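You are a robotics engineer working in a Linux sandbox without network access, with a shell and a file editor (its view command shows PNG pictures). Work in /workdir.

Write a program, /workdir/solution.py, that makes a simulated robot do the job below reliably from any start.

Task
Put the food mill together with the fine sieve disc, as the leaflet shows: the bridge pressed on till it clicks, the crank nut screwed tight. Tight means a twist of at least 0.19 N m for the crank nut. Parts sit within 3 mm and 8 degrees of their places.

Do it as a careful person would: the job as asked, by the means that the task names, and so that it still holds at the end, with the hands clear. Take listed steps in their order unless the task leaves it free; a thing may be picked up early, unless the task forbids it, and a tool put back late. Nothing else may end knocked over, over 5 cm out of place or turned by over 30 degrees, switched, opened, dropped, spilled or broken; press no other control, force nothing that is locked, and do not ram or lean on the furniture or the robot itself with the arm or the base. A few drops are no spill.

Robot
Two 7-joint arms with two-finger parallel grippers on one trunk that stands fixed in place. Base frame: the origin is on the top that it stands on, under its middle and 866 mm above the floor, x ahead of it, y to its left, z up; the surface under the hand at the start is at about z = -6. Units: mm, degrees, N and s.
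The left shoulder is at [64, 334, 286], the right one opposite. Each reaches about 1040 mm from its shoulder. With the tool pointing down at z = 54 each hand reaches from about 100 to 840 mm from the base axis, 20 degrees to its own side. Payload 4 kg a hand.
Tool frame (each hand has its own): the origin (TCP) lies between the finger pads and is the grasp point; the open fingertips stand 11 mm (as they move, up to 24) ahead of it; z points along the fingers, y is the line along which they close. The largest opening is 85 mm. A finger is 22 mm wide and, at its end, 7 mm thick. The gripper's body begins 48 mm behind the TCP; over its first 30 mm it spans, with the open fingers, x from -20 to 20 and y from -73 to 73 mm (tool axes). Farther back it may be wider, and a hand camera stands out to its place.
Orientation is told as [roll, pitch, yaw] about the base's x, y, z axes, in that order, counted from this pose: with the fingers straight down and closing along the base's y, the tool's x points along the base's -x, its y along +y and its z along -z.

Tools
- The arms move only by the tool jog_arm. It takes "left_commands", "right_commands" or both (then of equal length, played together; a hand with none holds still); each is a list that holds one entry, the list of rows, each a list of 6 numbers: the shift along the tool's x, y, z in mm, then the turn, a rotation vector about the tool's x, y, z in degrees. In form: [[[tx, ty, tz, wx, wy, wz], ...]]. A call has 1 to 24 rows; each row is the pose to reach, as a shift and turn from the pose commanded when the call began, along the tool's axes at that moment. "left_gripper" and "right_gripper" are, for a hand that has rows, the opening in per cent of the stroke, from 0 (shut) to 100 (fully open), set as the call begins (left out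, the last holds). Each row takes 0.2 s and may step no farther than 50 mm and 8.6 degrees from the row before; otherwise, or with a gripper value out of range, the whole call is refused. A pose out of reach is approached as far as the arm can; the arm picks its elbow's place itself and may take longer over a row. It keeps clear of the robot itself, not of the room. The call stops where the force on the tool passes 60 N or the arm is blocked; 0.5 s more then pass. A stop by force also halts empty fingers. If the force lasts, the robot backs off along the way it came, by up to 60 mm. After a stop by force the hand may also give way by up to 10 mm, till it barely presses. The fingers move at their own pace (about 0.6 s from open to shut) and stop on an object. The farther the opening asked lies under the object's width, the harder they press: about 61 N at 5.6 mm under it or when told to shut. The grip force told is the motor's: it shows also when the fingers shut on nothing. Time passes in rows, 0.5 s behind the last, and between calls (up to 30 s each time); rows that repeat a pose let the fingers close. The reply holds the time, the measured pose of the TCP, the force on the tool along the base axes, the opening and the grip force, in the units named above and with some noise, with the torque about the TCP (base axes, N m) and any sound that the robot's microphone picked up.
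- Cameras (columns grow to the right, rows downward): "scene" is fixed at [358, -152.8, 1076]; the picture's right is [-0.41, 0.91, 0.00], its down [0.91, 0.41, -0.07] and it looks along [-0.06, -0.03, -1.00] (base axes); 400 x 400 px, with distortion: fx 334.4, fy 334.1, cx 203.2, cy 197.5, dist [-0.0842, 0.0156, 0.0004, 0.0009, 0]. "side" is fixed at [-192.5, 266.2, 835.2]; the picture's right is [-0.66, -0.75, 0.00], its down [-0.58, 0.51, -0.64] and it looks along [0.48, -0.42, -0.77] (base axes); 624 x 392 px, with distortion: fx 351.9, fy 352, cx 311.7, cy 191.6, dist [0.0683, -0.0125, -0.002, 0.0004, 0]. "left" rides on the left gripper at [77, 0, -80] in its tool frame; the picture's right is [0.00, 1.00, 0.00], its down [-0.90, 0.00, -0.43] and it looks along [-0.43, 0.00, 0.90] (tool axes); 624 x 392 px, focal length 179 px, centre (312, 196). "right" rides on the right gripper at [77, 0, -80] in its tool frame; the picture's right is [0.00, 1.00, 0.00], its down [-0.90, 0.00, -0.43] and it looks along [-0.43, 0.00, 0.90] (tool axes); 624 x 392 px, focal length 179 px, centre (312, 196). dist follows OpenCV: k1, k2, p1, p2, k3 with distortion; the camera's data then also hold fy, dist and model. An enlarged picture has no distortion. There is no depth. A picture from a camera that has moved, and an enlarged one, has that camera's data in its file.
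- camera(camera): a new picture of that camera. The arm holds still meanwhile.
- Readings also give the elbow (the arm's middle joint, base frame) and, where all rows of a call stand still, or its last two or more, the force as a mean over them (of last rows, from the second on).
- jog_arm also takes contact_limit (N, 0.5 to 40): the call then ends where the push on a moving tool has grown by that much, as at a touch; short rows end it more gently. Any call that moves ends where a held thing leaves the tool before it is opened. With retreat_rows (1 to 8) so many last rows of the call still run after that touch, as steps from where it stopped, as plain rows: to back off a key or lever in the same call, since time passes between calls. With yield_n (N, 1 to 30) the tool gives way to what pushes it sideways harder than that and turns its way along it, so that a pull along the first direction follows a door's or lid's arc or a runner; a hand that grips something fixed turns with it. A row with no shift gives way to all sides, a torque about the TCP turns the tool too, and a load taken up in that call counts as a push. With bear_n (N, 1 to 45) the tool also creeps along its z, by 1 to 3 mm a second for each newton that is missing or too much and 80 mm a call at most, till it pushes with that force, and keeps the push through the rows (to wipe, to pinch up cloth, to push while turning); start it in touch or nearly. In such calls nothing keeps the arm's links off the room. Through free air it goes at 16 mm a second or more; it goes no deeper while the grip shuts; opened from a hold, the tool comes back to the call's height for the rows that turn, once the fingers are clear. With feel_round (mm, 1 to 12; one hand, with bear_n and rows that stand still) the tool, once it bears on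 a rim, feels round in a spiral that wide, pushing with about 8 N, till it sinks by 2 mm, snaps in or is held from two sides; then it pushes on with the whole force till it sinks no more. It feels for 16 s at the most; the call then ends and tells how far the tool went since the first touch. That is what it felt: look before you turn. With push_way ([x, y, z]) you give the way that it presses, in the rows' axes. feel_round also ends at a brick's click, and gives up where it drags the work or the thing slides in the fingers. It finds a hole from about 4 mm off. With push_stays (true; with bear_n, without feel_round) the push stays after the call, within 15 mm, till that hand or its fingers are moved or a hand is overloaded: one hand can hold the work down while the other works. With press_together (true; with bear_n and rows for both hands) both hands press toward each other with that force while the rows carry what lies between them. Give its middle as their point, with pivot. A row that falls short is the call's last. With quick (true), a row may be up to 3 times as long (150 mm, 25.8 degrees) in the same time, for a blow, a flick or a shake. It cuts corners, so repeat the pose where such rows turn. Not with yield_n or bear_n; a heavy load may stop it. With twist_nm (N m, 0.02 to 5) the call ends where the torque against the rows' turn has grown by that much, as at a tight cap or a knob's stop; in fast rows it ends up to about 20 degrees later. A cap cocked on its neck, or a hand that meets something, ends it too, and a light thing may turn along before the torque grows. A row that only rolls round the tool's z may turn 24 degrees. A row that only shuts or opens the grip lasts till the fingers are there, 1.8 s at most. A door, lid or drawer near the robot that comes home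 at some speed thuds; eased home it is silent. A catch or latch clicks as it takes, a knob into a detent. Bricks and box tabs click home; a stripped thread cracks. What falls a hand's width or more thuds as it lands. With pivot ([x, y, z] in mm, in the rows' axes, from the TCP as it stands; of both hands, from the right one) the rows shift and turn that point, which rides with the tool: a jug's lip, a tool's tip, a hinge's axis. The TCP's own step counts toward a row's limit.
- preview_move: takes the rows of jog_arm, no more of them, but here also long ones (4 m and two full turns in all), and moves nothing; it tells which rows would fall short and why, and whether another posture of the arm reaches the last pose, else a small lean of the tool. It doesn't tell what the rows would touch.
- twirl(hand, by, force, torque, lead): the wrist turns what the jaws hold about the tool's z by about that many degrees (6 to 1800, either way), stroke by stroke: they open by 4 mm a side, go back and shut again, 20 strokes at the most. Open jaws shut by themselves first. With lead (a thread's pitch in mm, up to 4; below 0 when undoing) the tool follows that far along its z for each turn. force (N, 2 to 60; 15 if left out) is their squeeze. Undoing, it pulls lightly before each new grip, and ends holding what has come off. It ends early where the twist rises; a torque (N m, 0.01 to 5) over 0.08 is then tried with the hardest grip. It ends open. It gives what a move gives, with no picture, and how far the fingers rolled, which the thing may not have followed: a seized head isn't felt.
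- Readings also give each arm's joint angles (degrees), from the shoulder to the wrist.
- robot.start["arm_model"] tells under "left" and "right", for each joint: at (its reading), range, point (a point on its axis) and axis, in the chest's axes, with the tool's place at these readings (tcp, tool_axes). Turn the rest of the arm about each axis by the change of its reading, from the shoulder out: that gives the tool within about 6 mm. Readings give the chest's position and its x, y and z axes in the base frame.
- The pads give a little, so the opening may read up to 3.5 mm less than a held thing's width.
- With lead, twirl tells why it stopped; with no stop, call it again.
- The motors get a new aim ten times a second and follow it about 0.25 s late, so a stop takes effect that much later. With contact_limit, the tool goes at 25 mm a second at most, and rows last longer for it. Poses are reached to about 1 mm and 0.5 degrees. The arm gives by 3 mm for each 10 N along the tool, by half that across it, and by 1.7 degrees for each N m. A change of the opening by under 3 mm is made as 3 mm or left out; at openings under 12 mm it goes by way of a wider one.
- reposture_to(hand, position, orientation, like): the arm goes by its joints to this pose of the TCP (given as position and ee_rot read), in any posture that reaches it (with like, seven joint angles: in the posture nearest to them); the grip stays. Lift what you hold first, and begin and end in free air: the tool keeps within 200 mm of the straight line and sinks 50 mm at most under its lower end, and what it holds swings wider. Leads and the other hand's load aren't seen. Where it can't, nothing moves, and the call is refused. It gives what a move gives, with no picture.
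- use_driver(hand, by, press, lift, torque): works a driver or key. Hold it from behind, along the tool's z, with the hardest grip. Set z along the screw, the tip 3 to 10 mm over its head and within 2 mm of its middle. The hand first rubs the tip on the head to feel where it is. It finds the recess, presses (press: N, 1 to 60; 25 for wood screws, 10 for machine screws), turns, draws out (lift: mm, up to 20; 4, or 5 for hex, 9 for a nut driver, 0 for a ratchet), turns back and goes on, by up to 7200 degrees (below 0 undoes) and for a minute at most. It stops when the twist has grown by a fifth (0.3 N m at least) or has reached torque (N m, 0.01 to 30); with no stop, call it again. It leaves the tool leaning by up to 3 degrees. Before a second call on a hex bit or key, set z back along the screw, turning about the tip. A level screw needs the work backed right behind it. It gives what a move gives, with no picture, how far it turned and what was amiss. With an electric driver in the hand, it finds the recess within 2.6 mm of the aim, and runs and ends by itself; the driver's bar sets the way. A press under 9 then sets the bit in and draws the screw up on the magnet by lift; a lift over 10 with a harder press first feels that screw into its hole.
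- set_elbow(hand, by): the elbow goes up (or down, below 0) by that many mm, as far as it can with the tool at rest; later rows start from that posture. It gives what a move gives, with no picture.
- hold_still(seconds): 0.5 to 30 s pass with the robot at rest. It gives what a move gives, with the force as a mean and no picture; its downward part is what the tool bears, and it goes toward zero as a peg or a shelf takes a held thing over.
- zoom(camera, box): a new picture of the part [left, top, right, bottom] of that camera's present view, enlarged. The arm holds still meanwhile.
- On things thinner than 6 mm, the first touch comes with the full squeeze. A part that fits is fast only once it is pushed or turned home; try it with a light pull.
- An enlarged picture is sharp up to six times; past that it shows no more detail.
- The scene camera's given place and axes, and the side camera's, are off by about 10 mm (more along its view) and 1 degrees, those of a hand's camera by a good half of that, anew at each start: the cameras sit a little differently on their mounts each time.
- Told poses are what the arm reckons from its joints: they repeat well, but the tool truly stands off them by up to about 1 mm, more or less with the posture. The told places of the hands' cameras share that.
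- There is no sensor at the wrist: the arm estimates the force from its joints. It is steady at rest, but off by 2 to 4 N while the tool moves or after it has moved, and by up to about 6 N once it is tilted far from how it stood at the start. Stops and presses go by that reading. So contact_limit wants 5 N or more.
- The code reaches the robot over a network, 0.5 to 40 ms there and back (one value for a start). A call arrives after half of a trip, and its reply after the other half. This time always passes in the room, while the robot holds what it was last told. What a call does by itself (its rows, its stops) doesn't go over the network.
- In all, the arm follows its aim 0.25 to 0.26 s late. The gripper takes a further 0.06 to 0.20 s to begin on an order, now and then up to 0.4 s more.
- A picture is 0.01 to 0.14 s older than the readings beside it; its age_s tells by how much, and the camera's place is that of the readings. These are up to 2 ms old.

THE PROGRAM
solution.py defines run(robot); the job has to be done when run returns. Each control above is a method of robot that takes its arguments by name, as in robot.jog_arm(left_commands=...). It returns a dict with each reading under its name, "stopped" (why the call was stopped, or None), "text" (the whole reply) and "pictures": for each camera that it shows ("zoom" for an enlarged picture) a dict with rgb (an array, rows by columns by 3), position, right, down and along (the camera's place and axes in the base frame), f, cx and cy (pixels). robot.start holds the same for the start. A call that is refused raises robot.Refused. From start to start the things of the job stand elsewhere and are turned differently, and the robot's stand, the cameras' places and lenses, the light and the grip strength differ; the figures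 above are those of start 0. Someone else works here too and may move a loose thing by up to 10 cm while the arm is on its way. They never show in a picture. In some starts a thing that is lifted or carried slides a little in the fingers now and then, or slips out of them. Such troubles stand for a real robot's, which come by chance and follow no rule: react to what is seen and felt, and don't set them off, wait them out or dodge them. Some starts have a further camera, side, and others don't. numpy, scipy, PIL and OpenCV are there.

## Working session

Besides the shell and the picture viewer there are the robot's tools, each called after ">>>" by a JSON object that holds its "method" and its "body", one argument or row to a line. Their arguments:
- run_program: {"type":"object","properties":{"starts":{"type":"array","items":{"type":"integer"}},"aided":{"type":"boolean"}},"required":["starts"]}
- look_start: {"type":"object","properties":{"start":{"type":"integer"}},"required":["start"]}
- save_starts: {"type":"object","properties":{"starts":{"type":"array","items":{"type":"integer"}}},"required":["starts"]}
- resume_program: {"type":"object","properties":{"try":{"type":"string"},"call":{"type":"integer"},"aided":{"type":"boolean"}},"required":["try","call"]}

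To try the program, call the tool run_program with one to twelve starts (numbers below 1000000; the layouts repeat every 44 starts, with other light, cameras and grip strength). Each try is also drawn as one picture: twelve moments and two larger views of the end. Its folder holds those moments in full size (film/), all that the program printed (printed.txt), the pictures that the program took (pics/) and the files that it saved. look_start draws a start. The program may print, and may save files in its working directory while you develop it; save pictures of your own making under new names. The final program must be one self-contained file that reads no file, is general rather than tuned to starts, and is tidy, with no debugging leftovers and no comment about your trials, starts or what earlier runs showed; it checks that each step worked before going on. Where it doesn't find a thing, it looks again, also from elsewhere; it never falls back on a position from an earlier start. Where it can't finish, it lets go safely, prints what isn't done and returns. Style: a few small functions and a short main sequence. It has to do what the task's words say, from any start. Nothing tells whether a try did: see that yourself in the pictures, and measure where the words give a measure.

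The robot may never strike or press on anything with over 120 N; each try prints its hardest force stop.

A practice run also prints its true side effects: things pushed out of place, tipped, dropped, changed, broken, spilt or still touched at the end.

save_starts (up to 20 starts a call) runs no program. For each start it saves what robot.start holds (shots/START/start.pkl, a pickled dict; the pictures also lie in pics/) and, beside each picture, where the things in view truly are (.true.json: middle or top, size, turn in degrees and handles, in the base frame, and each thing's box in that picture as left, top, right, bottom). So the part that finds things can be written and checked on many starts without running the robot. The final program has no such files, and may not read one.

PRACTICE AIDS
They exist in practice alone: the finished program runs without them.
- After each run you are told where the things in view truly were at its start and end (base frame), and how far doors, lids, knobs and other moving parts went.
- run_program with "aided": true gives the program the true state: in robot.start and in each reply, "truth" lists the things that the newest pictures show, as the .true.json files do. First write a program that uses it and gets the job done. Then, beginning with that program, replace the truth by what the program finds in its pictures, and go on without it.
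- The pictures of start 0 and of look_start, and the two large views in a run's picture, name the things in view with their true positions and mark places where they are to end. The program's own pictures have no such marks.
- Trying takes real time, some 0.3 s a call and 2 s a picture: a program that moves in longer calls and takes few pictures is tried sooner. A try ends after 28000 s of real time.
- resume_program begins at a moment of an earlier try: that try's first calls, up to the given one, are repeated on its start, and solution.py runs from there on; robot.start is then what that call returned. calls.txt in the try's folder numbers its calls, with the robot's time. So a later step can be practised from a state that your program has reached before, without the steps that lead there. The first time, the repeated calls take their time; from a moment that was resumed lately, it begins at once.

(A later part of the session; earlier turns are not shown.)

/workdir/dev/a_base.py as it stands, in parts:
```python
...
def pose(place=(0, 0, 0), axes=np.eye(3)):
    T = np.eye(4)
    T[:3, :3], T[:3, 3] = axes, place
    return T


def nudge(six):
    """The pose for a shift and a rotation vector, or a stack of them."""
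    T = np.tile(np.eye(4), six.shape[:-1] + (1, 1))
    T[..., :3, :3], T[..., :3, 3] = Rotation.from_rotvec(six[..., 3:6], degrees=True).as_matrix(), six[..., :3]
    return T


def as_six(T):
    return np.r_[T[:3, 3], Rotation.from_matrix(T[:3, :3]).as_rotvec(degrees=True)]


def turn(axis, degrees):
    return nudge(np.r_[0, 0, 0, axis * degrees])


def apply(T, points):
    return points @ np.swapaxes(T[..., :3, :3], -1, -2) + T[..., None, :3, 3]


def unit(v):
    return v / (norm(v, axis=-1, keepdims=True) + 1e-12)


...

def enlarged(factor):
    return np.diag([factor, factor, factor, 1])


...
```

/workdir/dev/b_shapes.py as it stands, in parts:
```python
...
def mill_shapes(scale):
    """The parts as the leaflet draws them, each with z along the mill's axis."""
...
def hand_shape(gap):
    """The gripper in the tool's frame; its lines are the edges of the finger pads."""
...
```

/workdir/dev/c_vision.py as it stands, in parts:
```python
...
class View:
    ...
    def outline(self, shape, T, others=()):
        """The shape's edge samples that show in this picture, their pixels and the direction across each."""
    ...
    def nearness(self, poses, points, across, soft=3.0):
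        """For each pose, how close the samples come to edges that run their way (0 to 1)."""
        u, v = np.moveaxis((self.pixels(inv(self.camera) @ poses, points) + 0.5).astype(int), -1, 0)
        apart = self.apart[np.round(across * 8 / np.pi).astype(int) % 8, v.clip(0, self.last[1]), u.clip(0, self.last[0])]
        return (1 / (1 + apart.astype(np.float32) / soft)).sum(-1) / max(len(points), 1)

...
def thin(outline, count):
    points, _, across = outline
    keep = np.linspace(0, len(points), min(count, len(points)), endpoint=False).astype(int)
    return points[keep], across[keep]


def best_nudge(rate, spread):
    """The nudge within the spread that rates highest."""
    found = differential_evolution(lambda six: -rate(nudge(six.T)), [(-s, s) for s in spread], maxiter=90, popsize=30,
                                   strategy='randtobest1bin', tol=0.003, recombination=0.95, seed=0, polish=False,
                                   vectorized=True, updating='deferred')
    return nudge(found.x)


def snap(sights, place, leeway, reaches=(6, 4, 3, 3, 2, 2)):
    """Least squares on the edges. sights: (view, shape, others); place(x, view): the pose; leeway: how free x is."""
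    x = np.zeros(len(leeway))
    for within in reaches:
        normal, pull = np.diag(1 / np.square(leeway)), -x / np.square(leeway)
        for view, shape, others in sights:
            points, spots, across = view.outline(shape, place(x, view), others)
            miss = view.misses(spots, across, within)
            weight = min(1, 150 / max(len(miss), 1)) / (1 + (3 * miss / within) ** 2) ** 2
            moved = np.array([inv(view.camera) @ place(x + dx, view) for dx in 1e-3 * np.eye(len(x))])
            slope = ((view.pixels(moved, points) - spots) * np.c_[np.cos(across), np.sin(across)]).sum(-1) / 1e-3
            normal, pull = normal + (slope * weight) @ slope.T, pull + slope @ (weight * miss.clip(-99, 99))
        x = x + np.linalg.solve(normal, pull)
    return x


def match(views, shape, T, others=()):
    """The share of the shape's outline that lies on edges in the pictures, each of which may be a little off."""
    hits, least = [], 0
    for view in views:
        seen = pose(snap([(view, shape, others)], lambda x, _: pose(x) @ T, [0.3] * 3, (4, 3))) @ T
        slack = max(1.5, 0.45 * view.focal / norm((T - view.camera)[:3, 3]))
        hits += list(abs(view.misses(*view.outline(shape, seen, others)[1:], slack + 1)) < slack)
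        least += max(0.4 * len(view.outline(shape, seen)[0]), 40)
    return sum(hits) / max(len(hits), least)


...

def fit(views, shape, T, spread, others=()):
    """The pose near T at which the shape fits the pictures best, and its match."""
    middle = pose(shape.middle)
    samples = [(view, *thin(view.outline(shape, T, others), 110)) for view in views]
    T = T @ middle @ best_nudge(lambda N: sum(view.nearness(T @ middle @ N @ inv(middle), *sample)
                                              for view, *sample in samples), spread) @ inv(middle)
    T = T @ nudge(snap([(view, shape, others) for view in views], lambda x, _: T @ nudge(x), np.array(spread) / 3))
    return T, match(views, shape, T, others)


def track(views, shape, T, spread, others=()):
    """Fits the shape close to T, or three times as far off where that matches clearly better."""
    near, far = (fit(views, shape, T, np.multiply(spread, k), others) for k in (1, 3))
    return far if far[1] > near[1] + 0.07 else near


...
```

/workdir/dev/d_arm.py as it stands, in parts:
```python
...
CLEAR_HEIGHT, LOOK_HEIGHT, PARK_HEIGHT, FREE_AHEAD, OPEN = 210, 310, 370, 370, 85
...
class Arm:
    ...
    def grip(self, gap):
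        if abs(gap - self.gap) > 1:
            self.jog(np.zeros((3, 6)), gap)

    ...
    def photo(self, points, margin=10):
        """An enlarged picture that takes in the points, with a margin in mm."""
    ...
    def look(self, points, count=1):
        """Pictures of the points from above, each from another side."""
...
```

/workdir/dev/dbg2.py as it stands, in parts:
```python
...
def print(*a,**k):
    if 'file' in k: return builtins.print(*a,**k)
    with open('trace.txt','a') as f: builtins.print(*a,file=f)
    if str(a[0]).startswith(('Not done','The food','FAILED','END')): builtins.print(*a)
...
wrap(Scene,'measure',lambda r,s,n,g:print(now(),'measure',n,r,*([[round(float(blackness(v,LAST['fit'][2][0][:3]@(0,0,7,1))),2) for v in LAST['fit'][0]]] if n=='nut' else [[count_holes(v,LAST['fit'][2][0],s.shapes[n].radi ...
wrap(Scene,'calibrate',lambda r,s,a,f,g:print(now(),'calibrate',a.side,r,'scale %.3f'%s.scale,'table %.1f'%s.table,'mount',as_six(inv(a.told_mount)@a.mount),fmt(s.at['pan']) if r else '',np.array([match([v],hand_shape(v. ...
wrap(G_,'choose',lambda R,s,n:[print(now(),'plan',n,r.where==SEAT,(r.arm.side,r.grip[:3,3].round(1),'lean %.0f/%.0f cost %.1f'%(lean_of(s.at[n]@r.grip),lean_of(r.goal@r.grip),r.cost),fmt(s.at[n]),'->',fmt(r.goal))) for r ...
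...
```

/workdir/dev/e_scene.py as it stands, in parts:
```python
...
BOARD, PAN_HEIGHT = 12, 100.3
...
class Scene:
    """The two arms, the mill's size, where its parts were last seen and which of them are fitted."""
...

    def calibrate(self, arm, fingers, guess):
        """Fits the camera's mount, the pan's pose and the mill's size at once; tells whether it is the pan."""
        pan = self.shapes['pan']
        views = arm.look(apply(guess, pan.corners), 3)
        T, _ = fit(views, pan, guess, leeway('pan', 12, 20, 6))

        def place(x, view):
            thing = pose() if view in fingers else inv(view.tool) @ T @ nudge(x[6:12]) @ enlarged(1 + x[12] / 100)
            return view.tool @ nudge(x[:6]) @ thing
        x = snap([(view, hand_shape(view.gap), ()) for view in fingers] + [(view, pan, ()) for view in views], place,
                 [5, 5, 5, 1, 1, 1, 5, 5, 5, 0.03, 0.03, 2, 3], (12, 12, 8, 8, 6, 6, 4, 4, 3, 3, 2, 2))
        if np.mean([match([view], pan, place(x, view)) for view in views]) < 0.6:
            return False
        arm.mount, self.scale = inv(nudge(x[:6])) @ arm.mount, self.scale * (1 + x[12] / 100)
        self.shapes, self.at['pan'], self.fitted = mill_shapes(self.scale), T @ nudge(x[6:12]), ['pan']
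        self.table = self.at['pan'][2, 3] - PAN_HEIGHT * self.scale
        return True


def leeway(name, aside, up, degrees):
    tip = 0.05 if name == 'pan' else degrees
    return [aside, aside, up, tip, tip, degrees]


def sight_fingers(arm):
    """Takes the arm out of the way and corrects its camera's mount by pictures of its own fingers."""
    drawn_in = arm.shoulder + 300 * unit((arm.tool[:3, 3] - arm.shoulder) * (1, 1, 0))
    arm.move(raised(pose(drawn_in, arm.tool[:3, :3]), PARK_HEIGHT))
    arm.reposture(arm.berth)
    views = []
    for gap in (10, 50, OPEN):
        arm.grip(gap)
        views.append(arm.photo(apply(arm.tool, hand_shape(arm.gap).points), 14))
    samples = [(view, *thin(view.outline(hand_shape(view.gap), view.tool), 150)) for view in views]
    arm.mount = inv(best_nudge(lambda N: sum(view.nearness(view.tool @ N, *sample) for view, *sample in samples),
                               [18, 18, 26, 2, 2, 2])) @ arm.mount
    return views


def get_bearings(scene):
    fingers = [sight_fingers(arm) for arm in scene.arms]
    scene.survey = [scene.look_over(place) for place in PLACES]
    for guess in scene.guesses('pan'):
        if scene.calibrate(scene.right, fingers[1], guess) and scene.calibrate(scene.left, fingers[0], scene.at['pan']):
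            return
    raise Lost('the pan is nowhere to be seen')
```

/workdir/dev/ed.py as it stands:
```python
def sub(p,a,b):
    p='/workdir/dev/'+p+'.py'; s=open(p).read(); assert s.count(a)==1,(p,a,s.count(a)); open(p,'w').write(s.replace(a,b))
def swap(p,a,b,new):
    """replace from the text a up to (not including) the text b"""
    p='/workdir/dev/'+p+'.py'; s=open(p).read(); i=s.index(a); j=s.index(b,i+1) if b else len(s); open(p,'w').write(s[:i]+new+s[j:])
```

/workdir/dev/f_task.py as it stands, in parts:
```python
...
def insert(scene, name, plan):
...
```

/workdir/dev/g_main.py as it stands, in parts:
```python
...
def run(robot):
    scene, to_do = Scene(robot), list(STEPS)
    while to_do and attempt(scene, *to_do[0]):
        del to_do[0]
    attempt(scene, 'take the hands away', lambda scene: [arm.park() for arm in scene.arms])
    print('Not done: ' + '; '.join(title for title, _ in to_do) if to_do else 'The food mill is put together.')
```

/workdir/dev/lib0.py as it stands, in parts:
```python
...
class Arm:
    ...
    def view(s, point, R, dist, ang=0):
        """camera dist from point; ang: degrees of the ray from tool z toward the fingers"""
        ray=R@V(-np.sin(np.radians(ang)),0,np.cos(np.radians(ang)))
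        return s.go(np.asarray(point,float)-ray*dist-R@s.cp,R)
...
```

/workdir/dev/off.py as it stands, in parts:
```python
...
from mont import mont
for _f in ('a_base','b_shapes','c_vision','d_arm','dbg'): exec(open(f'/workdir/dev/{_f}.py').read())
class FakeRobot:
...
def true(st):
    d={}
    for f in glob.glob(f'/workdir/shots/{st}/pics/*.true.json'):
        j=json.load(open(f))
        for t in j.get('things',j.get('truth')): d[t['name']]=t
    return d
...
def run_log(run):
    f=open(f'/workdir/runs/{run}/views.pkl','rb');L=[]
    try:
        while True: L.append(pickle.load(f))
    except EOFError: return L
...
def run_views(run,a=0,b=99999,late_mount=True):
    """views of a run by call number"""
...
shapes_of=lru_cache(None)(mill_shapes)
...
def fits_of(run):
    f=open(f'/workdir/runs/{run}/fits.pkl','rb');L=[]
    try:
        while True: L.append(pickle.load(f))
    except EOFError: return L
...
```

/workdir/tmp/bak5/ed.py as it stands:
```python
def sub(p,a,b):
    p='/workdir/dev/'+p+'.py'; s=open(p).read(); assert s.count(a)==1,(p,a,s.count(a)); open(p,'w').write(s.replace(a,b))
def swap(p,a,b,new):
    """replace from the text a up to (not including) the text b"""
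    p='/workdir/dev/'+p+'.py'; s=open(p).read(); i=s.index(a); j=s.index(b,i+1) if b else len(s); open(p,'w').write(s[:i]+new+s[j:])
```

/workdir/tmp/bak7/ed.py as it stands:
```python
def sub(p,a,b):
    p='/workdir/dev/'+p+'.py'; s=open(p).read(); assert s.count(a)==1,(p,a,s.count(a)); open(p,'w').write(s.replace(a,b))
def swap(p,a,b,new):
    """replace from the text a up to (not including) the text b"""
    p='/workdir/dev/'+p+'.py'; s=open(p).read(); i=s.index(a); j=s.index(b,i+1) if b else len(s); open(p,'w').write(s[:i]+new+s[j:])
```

```bash
cd /workdir && python3 - <<'E'
import sys; sys.path.insert(0,'dev')
from ed import *
sub('a_base','''def enlarged(factor):
    return np.diag([factor, factor, factor, 1])''','''def enlarged(percent):
    return np.eye(4) + np.multiply.outer(percent / 100, np.diag([1, 1, 1, 0]))''')
swap('c_vision','def best_nudge(','def snap(','')
sub('c_vision','''def match(views,''','''def solve(sights, place, spread):
    """Searches the spread for the x that brings the shapes nearest to the edges, and snaps them on."""
    spread = np.array(spread)
    samples = [(view, *thin(view.outline(shape, place(0 * spread, view), others), 110)) for view, shape, others in sights]
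    rough = differential_evolution(lambda x: -sum(view.nearness(place(x.T, view), *sample) for view, *sample in samples),
                                   np.c_[-spread, spread], maxiter=15 * len(spread), popsize=30, strategy='randtobest1bin', seed=0,
                                   tol=0.003, recombination=0.95, polish=False, vectorized=True, updating='deferred').x
    return rough + snap(sights, lambda x, view: place(rough + x, view), spread / 3)


def match(views,''')
swap('c_vision','def fit(','def track(','''def fit(views, shape, T, spread, others=()):
    """The pose near T at which the shape fits the pictures best, and its match."""
    def place(x, view=None):
        return T @ pose(shape.middle) @ nudge(x) @ pose(-shape.middle)
    found = place(solve([(view, shape, others) for view in views], place, spread))
    return found, match(views, shape, found, others)


''')
swap('e_scene','    def calibrate(','def leeway(','''    def calibrate(self, arm, fingers, guess):
        """Fits the camera's mount, the pan's pose and, the first time, the mill's size; tells whether it is the pan."""
        pan, growth = self.shapes['pan'], 0.01 if self.fitted else 6
        views = arm.look(apply(guess, pan.corners), 3)

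        def place(x, view):
            thing = inv(view.tool) @ guess @ nudge(x[..., 6:]) @ enlarged(x[..., 12]) if view in views else pose()
            return view.tool @ nudge(x) @ thing
        x = solve(fingers + [(view, pan, ()) for view in views], place, [1.5] * 6 + leeway('pan', 12, 25, 6) + [growth])
        if np.mean([match([view], pan, place(x, view)) for view in views]) < 0.65:
            return False
        arm.mount, self.scale = inv(nudge(x)) @ arm.mount, self.scale * (1 + x[12] / 100)
        self.shapes, self.at['pan'], self.fitted = mill_shapes(self.scale), guess @ nudge(x[6:]), ['pan']
        self.table = self.at['pan'][2, 3] - PAN_HEIGHT * self.scale
        return True


''')
swap('e_scene','    views = []\n    for gap in (10, 50, OPEN)','def get_bearings','''    sights = []
    for gap in (10, 50, OPEN):
        arm.grip(gap)
        sights.append((arm.photo(apply(arm.tool, hand_shape(arm.gap).points), 14), hand_shape(arm.gap), ()))
    arm.mount = inv(nudge(solve(sights, lambda x, view: view.tool @ nudge(x), [18, 18, 26, 2, 2, 2]))) @ arm.mount
    return sights


''')
sub('dbg2','for v in f])))','for v,*_ in f])))')
E
cat > tmp/c3.py <<'E'
# offline calibration benchmark (whole chain)
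import os; os.environ['OMP_NUM_THREADS']=os.environ['OPENBLAS_NUM_THREADS']='1'
exec(open('/workdir/dev/off.py').read())
cv2.setNumThreads(1)
_m=match
def match(*a):
    r=_m(*a); LAST['m']=LAST.get('m',[])[-2:]+[r]; return r
def one(run):
    F=[f for f in fits_of(run) if f['by']=='calibrate']; L=run_log(run); st=int(run[9:])
    if not F or 'told' not in L[0] or not os.path.exists(f'/workdir/runs/{run}/v%04d.pkl'%L[0]['no']): return None
    side={d['no']:d['side'] for d in L[::-1]}
    sc=Scene(FakeRobot(0)); sc.scale=float(os.environ.get('S0',.96)); sc.shapes=shapes_of(sc.scale); out=[]; t=true(st%44)['food mill pan']; S=(t['size'][0]/208+t['size'][1]/255.4)/2-.002
    for sd in ('right','left'):
        f=next(f for f in F if side[f['nos'][0]]==sd); t0=time.time()
        V={**run_views(run,0,20,False),**run_views(run,f['nos'][0],f['nos'][-1],False)}; views=[V[n] for n in f['nos']]
        fingers=[(v,hand_shape(v.gap),()) for v in V.values() if 'sight_fingers' in v.d['by'] and v.arm.side==sd]
        arm=views[0].arm; arm.mount=arm.told_mount; arm.look=lambda *a:views
        for v in views+[s[0] for s in fingers]: v.arm=arm
        m0=arm.mount=inv(nudge(solve(fingers, lambda x, view: view.tool @ nudge(x), [18, 18, 26, 2, 2, 2]))) @ arm.mount
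        arm.mount=turn(unit(np.random.randn(3)),float(os.environ.get('ROT',0)))@m0
        ok=sc.calibrate(arm,fingers,sc.at.get('pan',f['T0']))
        out.append('%s m%.2f f%.2f rot%.2f s%+.3f z%+.1f %s %.0fs'%(ok,np.mean(LAST['m']),min(_m([v],h,v.tool) for v,h,_ in fingers),norm(as_six(inv(m0)@arm.mount)[3:]),sc.scale-S,sc.table-t['centre'][2]+t['size'][2]/2,sc.at['pan'][:2,3].round(1) if ok else '',time.time()-t0))
    return '%3d '%st+' | '.join(out)
from multiprocessing import Pool
runs=[os.path.basename(os.path.dirname(f)) for f in sorted(glob.glob('/workdir/runs/0[34]*/trace.txt')) if 'STEP find the pan True' in open(f).read() and os.path.exists(f[:-9]+'fits.pkl')]
with Pool(2) as P:
    for r in P.imap(one,runs):
        if r: print(r,flush=True)
E
time python3 tmp/c3.py 2>&1 | tail -30
```

```text
 13 True m0.84 f0.97 rot0.07 s-0.001 z+0.3 [380. 157.] 3s | True m0.86 f0.97 rot0.71 s-0.001 z-0.3 [380.3 157.1] 3s
 20 True m0.85 f0.99 rot0.27 s+0.000 z-0.6 [328.3 -16.4] 3s | True m0.82 f0.98 rot0.16 s+0.000 z-0.3 [328.7 -16.9] 3s
 35 True m0.88 f0.96 rot1.13 s+0.000 z-1.0 [355.9 -28.6] 3s | True m0.87 f0.97 rot0.18 s+0.000 z-0.4 [355.7 -29.5] 3s
 61 True m0.88 f0.99 rot0.35 s-0.001 z-1.0 [378.4  15. ] 3s | True m0.87 f0.97 rot0.12 s-0.001 z-1.1 [378.5  16. ] 3s
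 62 True m0.88 f0.98 rot0.20 s+0.001 z-0.8 [381.4  54.9] 3s | True m0.85 f0.98 rot0.22 s+0.001 z-0.5 [381.1  55.1] 3s
 65 True m0.87 f0.99 rot0.45 s-0.000 z+0.3 [335.5 104.5] 3s | True m0.88 f0.98 rot0.46 s-0.000 z-0.9 [335.9 103.5] 3s
 83 True m0.87 f0.97 rot0.41 s+0.000 z+0.2 [256.4  90.4] 3s | True m0.90 f0.98 rot0.14 s+0.000 z-1.1 [255.9  89.2] 3s
105 True m0.84 f0.97 rot1.33 s-0.005 z+1.0 [377.2  15.4] 3s | True m0.84 f0.98 rot0.15 s-0.005 z+1.0 [377.   16.3] 3s
109 True m0.86 f1.00 rot0.42 s-0.001 z+0.2 [335.3 103.7] 3s | True m0.88 f0.99 rot0.06 s-0.001 z-0.1 [335.  103.9] 3s
 79 True m0.88 f0.97 rot0.08 s-0.001 z+0.3 [356.1 -30.3] 3s | True m0.90 f0.97 rot0.18 s-0.001 z+0.1 [355.7 -29.4] 3s
 84 True m0.86 f0.99 rot0.16 s+0.002 z-1.5 [319.4 201.9] 3s | True m0.87 f0.99 rot0.30 s+0.002 z-1.2 [319.2 201.5] 3s
 95 True m0.89 f0.99 rot0.85 s-0.000 z+0.7 [418.7 116.9] 3s | True m0.89 f0.98 rot0.13 s-0.000 z-0.8 [417.1 117. ] 3s
 96 True m0.87 f0.98 rot0.22 s+0.002 z-1.2 [406.1 179. ] 3s | True m0.89 f0.95 rot0.52 s+0.002 z-2.1 [406.5 177.7] 3s
104 True m0.86 f0.97 rot0.03 s+0.004 z-1.0 [390.  72.] 3s | True m0.86 f0.94 rot0.80 s+0.004 z-1.1 [389.5  71.9] 3s
114 True m0.86 f0.98 rot0.06 s+0.001 z-0.7 [322.1 139.4] 3s | True m0.88 f0.97 rot0.17 s+0.001 z-0.4 [321.5 138.9] 3s
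157 True m0.87 f0.98 rot0.71 s-0.002 z+1.0 [398.1  90.5] 3s | False m0.33 f0.38 rot0.00 s-0.002 z+1.0  3s
170 True m0.85 f0.99 rot0.16 s-0.000 z+0.6 [374.2 158.2] 3s | True m0.87 f0.97 rot0.22 s-0.000 z+0.4 [374.9 156.9] 3s
 90 True m0.88 f0.98 rot0.14 s-0.001 z-0.7 [363.7   6.7] 3s | True m0.88 f0.96 rot0.30 s-0.001 z-0.8 [363.6   7.3] 3s
real	0m53.443s
user	1m43.694s
sys	0m0.628s
```

```bash
cd /workdir; ls dev tmp | head -100; wc -l dev/*.py
```

```text
dev:
a_base.py
b_shapes.py
build.sh
c_vision.py
cal1.py
cold.py
d_arm.py
dbg.py
dbg2.py
e_scene.py
ed.py
explore_lib.py
f_task.py
g_main.py
geo.py
kin.py
lg.py
lib0.py
mk.sh
mont.py
off.py
res.py
tr.sh
util.py

tmp:
113.png
126.png
T48.npy
T48b.npy
a.png
b.png
b1.py
b2.py
b3.py
b4.py
bak5
bak6
bak7
bak8
bak9
c.png
c1.py
c2.py
c3.py
cold.py
d_arm_old.py
drop.py
e1.py
e2.py
e3.py
exp1.py
exp2.py
exp3.py
exp4.py
exp5.py
flip.py
g1.py
g2.py
g3.py
g4.py
g5.py
l.py
m.png
main1.py
n1.py
n2.py
n3.py
o1
o1.py
o1.txt
o2
o2.py
o2.txt
o3.py
o4.py
o5.py
o6.py
o7.py
o8.py
p1.py
p2.py
p3.py
p4.py
q1.py
q2.py
q3.py
resmain.py
s1.py
s10.py
s2.py
s3.py
s4.py
s5.py
s6.py
s7.py
s8.py
s9.py
undo.py
    82 dev/a_base.py
   124 dev/b_shapes.py
   229 dev/c_vision.py
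    34 dev/cal1.py
    27 dev/cold.py
   183 dev/d_arm.py
    48 dev/dbg.py
    77 dev/dbg2.py
   176 dev/e_scene.py
     5 dev/ed.py
    83 dev/explore_lib.py
   319 dev/f_task.py
   196 dev/g_main.py
   177 dev/geo.py
    18 dev/kin.py
    11 dev/lg.py
    69 dev/lib0.py
    17 dev/mont.py
    61 dev/off.py
    29 dev/res.py
    11 dev/util.py
  1976 total
```

```bash
cd /workdir/dev; cat a_base.py b_shapes.py c_vision.py
```

```text
import re
from collections import namedtuple
from contextlib import suppress
from functools import cached_property, lru_cache, partial
from itertools import product

import cv2
import numpy as np
from numpy.linalg import inv, norm
from scipy.ndimage import map_coordinates
from scipy.optimize import differential_evolution
from scipy.spatial import ConvexHull, cKDTree
from scipy.spatial.transform import Rotation

X, Y, Z = np.eye(3)


class Trouble(Exception):
    """A step did not come out as it should."""


class Lost(Trouble):
    """A thing cannot be seen, or cannot be taken where it lies."""


# ---------------------------------------------------------------- poses (4 x 4, mm and degrees)

def pose(place=(0, 0, 0), axes=np.eye(3)):
    T = np.eye(4)
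    T[:3, :3], T[:3, 3] = axes, place
    return T


def nudge(six):
    """The pose for a shift and a rotation vector, or a stack of them."""
    T = np.tile(np.eye(4), six.shape[:-1] + (1, 1))
    T[..., :3, :3], T[..., :3, 3] = Rotation.from_rotvec(six[..., 3:6], degrees=True).as_matrix(), six[..., :3]
    return T


def as_six(T):
    return np.r_[T[:3, 3], Rotation.from_matrix(T[:3, :3]).as_rotvec(degrees=True)]


def turn(axis, degrees):
    return nudge(np.r_[0, 0, 0, axis * degrees])


def apply(T, points):
    return points @ np.swapaxes(T[..., :3, :3], -1, -2) + T[..., None, :3, 3]


def unit(v):
    return v / (norm(v, axis=-1, keepdims=True) + 1e-12)


def angle(a, b):
    return np.degrees(np.arccos(np.clip((unit(a) * unit(b)).sum(-1), -1, 1)))


def heading(T):
    return np.degrees(np.arctan2(T[1, 0], T[0, 0]))


def swing(a, b):
    """The shortest turn that takes direction a to direction b."""
    return turn(unit(np.cross(a, b) + 1e-9 * X), angle(a, b))


def raised(T, height):
    """The pose, or stack of poses, lifted to that height if it lies lower."""
    T = T.copy()
    T[..., 2, 3] = np.maximum(T[..., 2, 3], height)
    return T


def enlarged(percent):
    return np.eye(4) + np.multiply.outer(percent / 100, np.diag([1, 1, 1, 0]))


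DOWN = turn(Y, 180)
YAWS = np.array([turn(Z, yaw) for yaw in range(0, 360, 15)])


# ---------------------------------------------------------------- shapes

class Shape:
    """Convex solids, lines drawn on them and plain screens; holds samples of the edges that a camera can see."""

    def __init__(self, solids, lines=(), screens=(), reds=(), scale=1.0, spacing=1.0):
        self.reds = scale * np.reshape(reds, (-1, 3))
        hulls = [ConvexHull(points * scale) for points in (*solids, *screens)]
        self.faces = [np.unique(hull.equations.round(5), axis=0) for hull in hulls]
        self.corners = np.vstack([hull.points for hull in hulls])
        edges = [(a * scale, b * scale, facing, facing) for line, facing in lines for a, b in zip(line, line[1:])]
        for hull in hulls[:len(solids)]:
            normals = hull.equations[:, :3]
            edges += [(hull.points[corner[k - 1]], hull.points[corner[k - 2]], normals[i], normals[j])
                      for i, corner in enumerate(hull.simplices) for k, j in enumerate(hull.neighbors[i])
                      if j > i and normals[i] @ normals[j] < 0.9999]
        edges = np.array(edges, float)
        length = norm(edges[:, 1] - edges[:, 0], axis=1)
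        run = np.arange(spacing / 2, length.sum(), spacing)
        i = np.searchsorted(length.cumsum(), run)
        self.ways, self.normals = unit(edges[i, 1] - edges[i, 0]), edges[i, 2:]
        self.points = edges[i, 1] - self.ways * (length.cumsum()[i] - run)[:, None]
        self.middle = (self.corners.min(0) + self.corners.max(0)) / 2
        self.radius = norm(self.corners - self.middle, axis=1).max()
        bend = (self.normals[:, 0] * self.normals[:, 1]).sum(1)
        self.sharp = (bend < 0.67) | (bend > 0.9999)

    def hides(self, points, eye):
        hidden = np.zeros(len(points), bool)
        for faces in self.faces:
            here, there = (p @ faces[:, :3].T + faces[:, 3] + 0.1 for p in (points, eye))
            share = here / (here - there + 1e-12)
            hidden |= np.where(here > there, share, 0).max(1).clip(0) < np.where(here < there, share, 1).min(1).clip(max=1)
        return hidden

    def visible(self, eye):
        front = ((eye - self.points)[:, None] * self.normals).sum(-1) > 0
        shown = np.flatnonzero(front.any(1) & (self.sharp | ~front.all(1)))
        return shown[~self.hides(self.points[shown], eye)]

    def distance(self, points):
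        return np.min([(points @ faces[:, :3].T + faces[:, 3]).max(-1) for faces in self.faces], axis=0)

    def rests(self, ups):
        """Its poses with each of these directions upward, the middle over the origin and the lowest point at height 0."""
        lying = [swing(up, Z) @ pose(-self.middle) for up in ups]
        return [pose(-apply(T, self.corners)[:, 2].min() * Z) @ T for T in lying]


def ring(radius, z, x=0, span=(0, 360), count=48):
    a = np.radians(np.linspace(*span, count + 1))
    return np.c_[x + radius * np.cos(a), radius * np.sin(a), z + 0 * a]


def lathe(*profile, **how):
    return np.vstack([ring(radius, z, **how) for radius, z in profile])


def shell(*profile):
    return [lathe(*profile, span=(a, a + 15), count=1) for a in range(0, 360, 15)]


def box(xs, ys, zs):
    xs, ys = (v if isinstance(v, tuple) else (-v, v) for v in (xs, ys))
    return np.array([(x, y, z) for x in xs for y in ys for z in zs], float)


def mill_shapes(scale):
    """The parts as the leaflet draws them, each with z along the mill's axis."""
    blade = [ring(r, -9.2 + 27.2 * np.linspace(0, 1, 43) ** 1.5, span=(0, 210), count=42) for r in (12, 49)]
    vanes = [np.vstack([rim[[k, k + 3]] - drop * Z for rim in blade for drop in (0.3, 2.3)]) for k in range(0, 42, 3)]
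    handle = apply(pose(-10 * Z) @ turn(X, 90), lathe((7.9, 98), (10.3, 150), (9, 170.5)))
    parts = {
        'pan': dict(
            solids=[box((78 * s, 103.7 * s), 11.9, (-3.9, 0)) for s in (1, -1)] + [handle]
            + [lathe((3, 0), (3, 9), (1.5, 12), x=x) for x in (94, -94)],
            lines=[(ring(83, 0, span=(a + 9, a + 171)), Z) for a in (0, 180)]
            + [(ring(r, z, count=96), Z) for r, z in ((79.9, 0), (54, -60), (46.8, -72))],
            screens=shell((80.6, 0), (83, 0), (54.6, -60), (57, -60)) + shell((54.6, -60), (57, -60), (54.6, -75), (57, -75)),
            reds=box(3, tuple(range(-160, -105, 10)), [-10])),
        'disc': dict(
            solids=[lathe((53.2, 0.3), (53.2, 3), count=96), lathe((11, 3), (11, 16)), lathe((2.9, 16), (2.9, 29.3), (1.5, 32))]),
        'paddle': dict(
            solids=[lathe((12, 0), (12, 18)), lathe((7.5, 18), (7.5, 62), (5.8, 66)), box(3.5, 3.5, (66, 76.5)),
                    lathe((3, 76.5), (3, 85), (2, 86))],
            lines=[(np.vstack([blade[0][0], blade[1], blade[0][-1]]), facing) for facing in (Z, -Z)], screens=vanes),
        'bridge': dict(
            solids=[box(104, 12.9, (0.7, 6.05))] + [box((30 * s, 70.1 * s), 13.1, (5.6, 7.8)) for s in (1, -1)],
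            lines=[(ring(r, z, x), facing) for r, x in ((8.2, 0), (3.7, 94), (3.7, -94)) for z, facing in ((6.05, Z), (0, -Z))],
            reds=box((-62, -50, -38, 38, 50, 62), 7, [7.8])),
        'crank': dict(
            solids=[box(12, 12, (0, 12)), box((11, 76), 8.9, (2.9, 8.9)), lathe((6.5, 8.9), (6.5, 17.5), x=64),
                    lathe((6.5, 16.2), (11, 20.6), (11, 41.3), (6.6, 45.8), x=64)],
            lines=[(box(3.85, 3.85, [z])[[0, 1, 3, 2, 0]], facing) for z, facing in ((12, Z), (0, -Z))],
            reds=ring(6, 31, x=64, count=12)),
        'nut': dict(
            solids=[lathe((11, 3.2), (13.8, 4.4), (13.8, 12.9), (12.6, 14)), lathe((11, 0), (11, 3.2))],
            lines=[(ring(4.95, 14), Z), (ring(3.3, 14), Z), (ring(3.3, 0), -Z)], spacing=0.6)}
    return {name: Shape(**part, scale=scale) for name, part in parts.items()}


def fingertip(gap):
    """How far the fingertips stand ahead of the TCP at an opening."""
    return np.sqrt(57.8 ** 2 - (gap / 2 - 5.7) ** 2) - 33.6


@lru_cache(64)
def hand_shape(gap):
    """The gripper in the tool's frame; its lines are the edges of the finger pads."""
    tip, y = fingertip(gap), gap / 2
    heel = tip - 37.5
    lines = [np.array(line) for line in (
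        [(11, y + 1.46, tip - 7), (11, y + 1.46, heel), (11, y + 6.57, heel), (11, y + 6.57, tip - 7)],
        [(11, y + 0.5, tip - 3.55), (11, y + 6, tip - 3.55)], [(-11, y, tip - 8), (-11, y, heel), (-11, y + 3, heel)])]
    finger = [box(11, (y, y + 7), (heel, tip)), box(7, (y, y + 14), (heel - 12, tip - 12)),
              np.vstack([box(19, (y + 1, y + 14), [heel]), box(19, (5, 20), [-80])]),
              np.vstack([box(17, (y + 8, y + 36), [heel - 8]), box(17, (45, 72), [-75])])]
    body = [box(20, 38, (-80, -48)), box((-52, 38), 38, (-145, -78)), box((38, 95), 14, (-125, -98)),
            box((-46, 80), 46, (-310, -135))]
    both = np.array([[1, 1, 1], [1, -1, 1]])
    return Shape([], [(line * s, X) for line in lines for s in both], [f * s for f in finger for s in both] + body,
                 spacing=0.5)


# ---------------------------------------------------------------- seeing

def find_edges(rgb):
    """Edge points to a fraction of a pixel, and the direction across each."""
    picture = cv2.GaussianBlur(rgb.astype(np.float32), (0, 0), 1.1)
    light = cv2.GaussianBlur(picture.mean(2), (0, 0), 8)[..., None] + 25
    gx, gy = (cv2.Sobel(picture, -1, k, 1 - k) / light for k in (1, 0))
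    xx, yy, xy = (gx * gx).sum(2), (gy * gy).sum(2), 2 * (gx * gy).sum(2)
    across, strength = np.arctan2(xy, xx - yy) / 2, 1000 * np.sqrt((xx + yy + np.hypot(xy, xx - yy)) / 2)
    dx, dy, faint = np.cos(across), np.sin(across), np.clip(4 * np.percentile(strength, 10), 80, 130)
    v, u = np.nonzero(cv2.Canny(np.int16(strength * dx), np.int16(strength * dy), faint, 1.8 * faint, L2gradient=True))
    dx, dy = dx[v, u], dy[v, u]
    before, on, after = (map_coordinates(strength, [v + k * dy, u + k * dx], order=1) for k in (-1, 0, 1))
    peak = np.clip((before - after) / (2 * (before - 2 * on + after) - 1e-6), -0.7, 0.7)
    return np.c_[u + peak * dx, v + peak * dy], across[v, u]


class View:
    """A hand camera's picture, with its edges and the hand's pose."""

    def __init__(self, arm, picture):
        self.arm, self.gap, self.rgb = arm, arm.gap, picture['rgb']
        self.focal, self.middle = picture['f'], np.array([picture['cx'], picture['cy']]) - 0.5
        self.tool = told_camera(picture) @ inv(arm.told_mount)
        self.screens = [(shape, self.tool @ T) for shape, T in [(hand_shape(arm.gap), pose()), *arm.load]]
        self.last = np.array(self.rgb.shape[1::-1]) - 1
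        self.edges, self.across = find_edges(self.rgb)
        u, v = np.round(self.edges).astype(int).clip(0, self.last).T
        blank = np.ones((8, *self.rgb.shape[:2]), np.uint8)
        blank[:, v, u] = np.cos(2 * self.across - np.arange(8)[:, None] * np.pi / 4) < 0.8
        self.apart = np.array([cv2.distanceTransform(b, cv2.DIST_L2, 3).clip(0, 60) for b in blank], np.float16)
        self.apart[:, [0, -1]] = self.apart[:, :, [0, -1]] = 20

    @property
    def camera(self):
        return self.tool @ self.arm.mount

    @cached_property
    def wood(self):
        """Where the table shows round a thing that lies on it: it is warmer in colour than the boards."""
        r, _, b = np.moveaxis(cv2.blur(self.rgb, (3, 3)) + 20.0, -1, 0)
        return r / b > 0.65 * np.percentile(r / b, 75)

    def pixels(self, M, points):
        seen = apply(M, points)
        return seen[..., :2] / np.maximum(seen[..., 2:], 1) * self.focal + self.middle

    def ground(self, u, v, height):
        """The point at that height which a pixel shows."""
        ray = self.camera[:3, :3] @ np.r_[(u, v) - self.middle, self.focal]
        return self.camera[:3, 3] + ray * (height - self.camera[2, 3]) / ray[2]

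    def outline(self, shape, T, others=()):
        """The shape's edge samples that show in this picture, their pixels and the direction across each."""
        M = inv(self.camera) @ T
        shown = shape.visible(inv(M)[:3, 3])
        for other, place in (*others, *self.screens):
            if other is not shape:
                shown = shown[~other.hides(apply(inv(place) @ T, shape.points[shown]), (inv(place) @ self.camera)[:3, 3])]
        points = shape.points[shown]
        spots = self.pixels(M, points)
        du, dv = (self.pixels(M, points + 0.1 * shape.ways[shown]) - spots).T
        inside = self.frames(apply(T, points))
        return points[inside], spots[inside], np.arctan2(du, -dv)[inside]

    def nearness(self, poses, points, across, soft=3.0):
        """For each pose, how close the samples come to edges that run their way (0 to 1)."""
        u, v = np.moveaxis((self.pixels(inv(self.camera) @ poses, points) + 0.5).astype(int), -1, 0)
        apart = self.apart[np.round(across * 8 / np.pi).astype(int) % 8, v.clip(0, self.last[1]), u.clip(0, self.last[0])]
        return (1 / (1 + apart.astype(np.float32) / soft)).sum(-1) / max(len(points), 1)

    def misses(self, spots, across, within):
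        """How far across each sample its edge lies, in pixels; infinite where there is none within reach."""
        def key(where, way):
            return np.c_[where, 1.6 * within * np.cos(2 * way), 1.6 * within * np.sin(2 * way)]
        far, i = cKDTree(key(self.edges, self.across)).query(key(spots, across), distance_upper_bound=within)
        du, dv = (self.edges[i % len(self.edges)] - spots).T
        return np.where(np.isfinite(far), du * np.cos(across) + dv * np.sin(across), np.inf)

    def frames(self, points):
        spots = self.pixels(inv(self.camera), points)
        return ((spots > 2) & (spots < self.last - 2)).all(-1)

    def sample(self, image, points):
        u, v = np.moveaxis(self.pixels(inv(self.camera), points).round().clip(0, self.last).astype(int), -1, 0)
        return image[v, u]


def told_camera(picture):
    axes = np.array([picture['right'], picture['down'], picture['along']]).T
    return pose(picture['position'], Rotation.from_matrix(axes).as_matrix())


def thin(outline, count):
    points, _, across = outline
    keep = np.linspace(0, len(points), min(count, len(points)), endpoint=False).astype(int)
    return points[keep], across[keep]


def snap(sights, place, leeway, reaches=(6, 4, 3, 3, 2, 2)):
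    """Least squares on the edges. sights: (view, shape, others); place(x, view): the pose; leeway: how free x is."""
    x = np.zeros(len(leeway))
    for within in reaches:
        normal, pull = np.diag(1 / np.square(leeway)), -x / np.square(leeway)
        for view, shape, others in sights:
            points, spots, across = view.outline(shape, place(x, view), others)
            miss = view.misses(spots, across, within)
            weight = min(1, 150 / max(len(miss), 1)) / (1 + (3 * miss / within) ** 2) ** 2
            moved = np.array([inv(view.camera) @ place(x + dx, view) for dx in 1e-3 * np.eye(len(x))])
            slope = ((view.pixels(moved, points) - spots) * np.c_[np.cos(across), np.sin(across)]).sum(-1) / 1e-3
            normal, pull = normal + (slope * weight) @ slope.T, pull + slope @ (weight * miss.clip(-99, 99))
        x = x + np.linalg.solve(normal, pull)
    return x


def solve(sights, place, spread):
    """Searches the spread for the x that brings the shapes nearest to the edges, and snaps them on."""
    spread = np.array(spread)
    samples = [(view, *thin(view.outline(shape, place(0 * spread, view), others), 110)) for view, shape, others in sights]
    rough = differential_evolution(lambda x: -sum(view.nearness(place(x.T, view), *sample) for view, *sample in samples),
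                                   np.c_[-spread, spread], maxiter=15 * len(spread), popsize=30, strategy='randtobest1bin', seed=0,
                                   tol=0.003, recombination=0.95, polish=False, vectorized=True, updating='deferred').x
    return rough + snap(sights, lambda x, view: place(rough + x, view), spread / 3)


def match(views, shape, T, others=()):
    """The share of the shape's outline that lies on edges in the pictures, each of which may be a little off."""
    hits, least = [], 0
    for view in views:
        seen = pose(snap([(view, shape, others)], lambda x, _: pose(x) @ T, [0.3] * 3, (4, 3))) @ T
        slack = max(1.5, 0.45 * view.focal / norm((T - view.camera)[:3, 3]))
        hits += list(abs(view.misses(*view.outline(shape, seen, others)[1:], slack + 1)) < slack)
        least += max(0.4 * len(view.outline(shape, seen)[0]), 40)
    return sum(hits) / max(len(hits), least)


def redness(view):
    r, g, b = np.moveaxis(view.rgb.astype(np.float32), -1, 0)
    return np.clip(4 * (r - 2 * g + np.minimum(b, g)) / (r + 15) - 1, 0, 1)


def blackness(view, places, T=pose(), ranks=(5, 20)):
    """How much darker than its surroundings a nut that is turned like T looks at each place."""
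    light = np.log(cv2.GaussianBlur(2.0 * view.rgb.max(2) - view.rgb.min(2), (0, 0), 1) + 20)
    inner, outer = (view.sample(light, places[..., None, :] + circle[1:])
                    for circle in (ring(7, 0, count=20) @ T[:3, :3].T, ring(21, 0, count=20)))
    return np.percentile(outer, ranks, axis=-1).mean(0) - np.percentile(inner, 60, axis=-1)


def count_holes(view, T, radius):
    """The number of dark dots on a disc, away from its hub."""
    x, y = np.mgrid[-1:1:256j, -1:1:256j]
    grey = view.sample(view.rgb.mean(2), apply(T, radius * np.dstack([x, y, 0 * x]) + 3 * Z))
    dark, band = cv2.GaussianBlur(grey, (0, 0), 7) - cv2.GaussianBlur(grey, (0, 0), 1.2), abs(np.hypot(x, y) - 0.6) < 0.32
    areas = cv2.connectedComponentsWithStats(np.uint8(band & (dark > np.percentile(dark[band], 82))))[2][1:, -1]
    return (areas > 5).sum()


def fit(views, shape, T, spread, others=()):
    """The pose near T at which the shape fits the pictures best, and its match."""
    def place(x, view=None):
        return T @ pose(shape.middle) @ nudge(x) @ pose(-shape.middle)
    found = place(solve([(view, shape, others) for view in views], place, spread))
    return found, match(views, shape, found, others)


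def track(views, shape, T, spread, others=()):
    """Fits the shape close to T, or three times as far off where that matches clearly better."""
    near, far = (fit(views, shape, T, np.multiply(spread, k), others) for k in (1, 3))
    return far if far[1] > near[1] + 0.07 else near


def best_of(fits):
    return max(fits, key=lambda found: found[1])


def peaks(scores, apart):
    """Where a grid of scores is highest within that many cells, as indices, the highest first."""
    rows, columns = np.nonzero(scores == cv2.dilate(scores, np.ones((2 * apart + 1,) * 2)))
    return sorted(zip(rows, columns), key=lambda cell: -scores[cell])


def patch(middle, step):
    return middle + np.dstack(np.mgrid[-170:170:step, -170:170:step, :1])


def slide(view, layers, shape, T, shifts):
    """How well the shape's edges and red spots agree with a picture's layers after each shift."""
    points, across = thin(view.outline(shape, T), 50)
    which = np.r_[np.round(across * 8 / np.pi) % 8, [8] * len(shape.reds)].astype(int)
    seen, shifts = apply(inv(view.camera) @ T, np.r_[points, shape.reds]), shifts @ view.camera[:3, :3]
    x, y, z = (np.float32(seen[:, k]) + np.float32(shifts[..., k, None]) for k in range(3))
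    u, v = (np.int32(side / z * view.focal + float(view.middle[k] + 0.5)).clip(0, view.last[k]) for k, side in enumerate((x, y)))
    return cv2.dilate(layers[which, v, u].mean(-1), None)


def scan(views, shape, rests, middle):
    """Slides the shape, lying each way, over a patch that the pictures show; gives the likeliest poses first."""
    shifts, found = patch(0, 3), []
    nears = [1 / (1 + (view.apart.astype(np.float32) / (1 + shape.radius / 90)) ** 2) for view in views]
    layers = [np.array([*(k - 0.75 * cv2.blur(k, (21, 21)) for k in near), redness(view)]) for view, near in zip(views, nears)]
    for rest, yaw in product(rests, range(0, 360, 8)):
        T = pose(middle) @ turn(Z, yaw) @ rest
        scores = cv2.GaussianBlur(sum(slide(*pair, shape, T, shifts) for pair in zip(views, layers)), (3, 3), 0.4)
        found += [(scores[cell], pose(shifts[cell]) @ T) for cell in peaks(scores, 10)[:3]]
    return [T for _, T in sorted(found, key=lambda item: -item[0])]


def black_spots(views, middle):
    """The places in the pictures that may be the nut, and how black each is."""
    grid = patch(middle, 2.5)
    dark = np.median([blackness(view, grid) for view in views], axis=0)
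    return [(grid[cell], dark[cell]) for cell in peaks(dark, 7) if dark[cell] > 0.2]


def gulf(poses, T, axes):
    """How far poses differ from T in place or in the last so many of their axes; a degree counts about like a mm."""
    return norm((poses - T) * np.r_[[0] * (3 - axes), [50] * axes, 1], axis=-2).max(-1)


def distinct(poses, count, axes=0):
    """The first few of the poses that differ from each other."""
    kept = []
    for T in poses:
        if len(kept) < count and all(gulf(other, T, axes) > 25 for other in kept):
            kept.append(T)
    return kept
```

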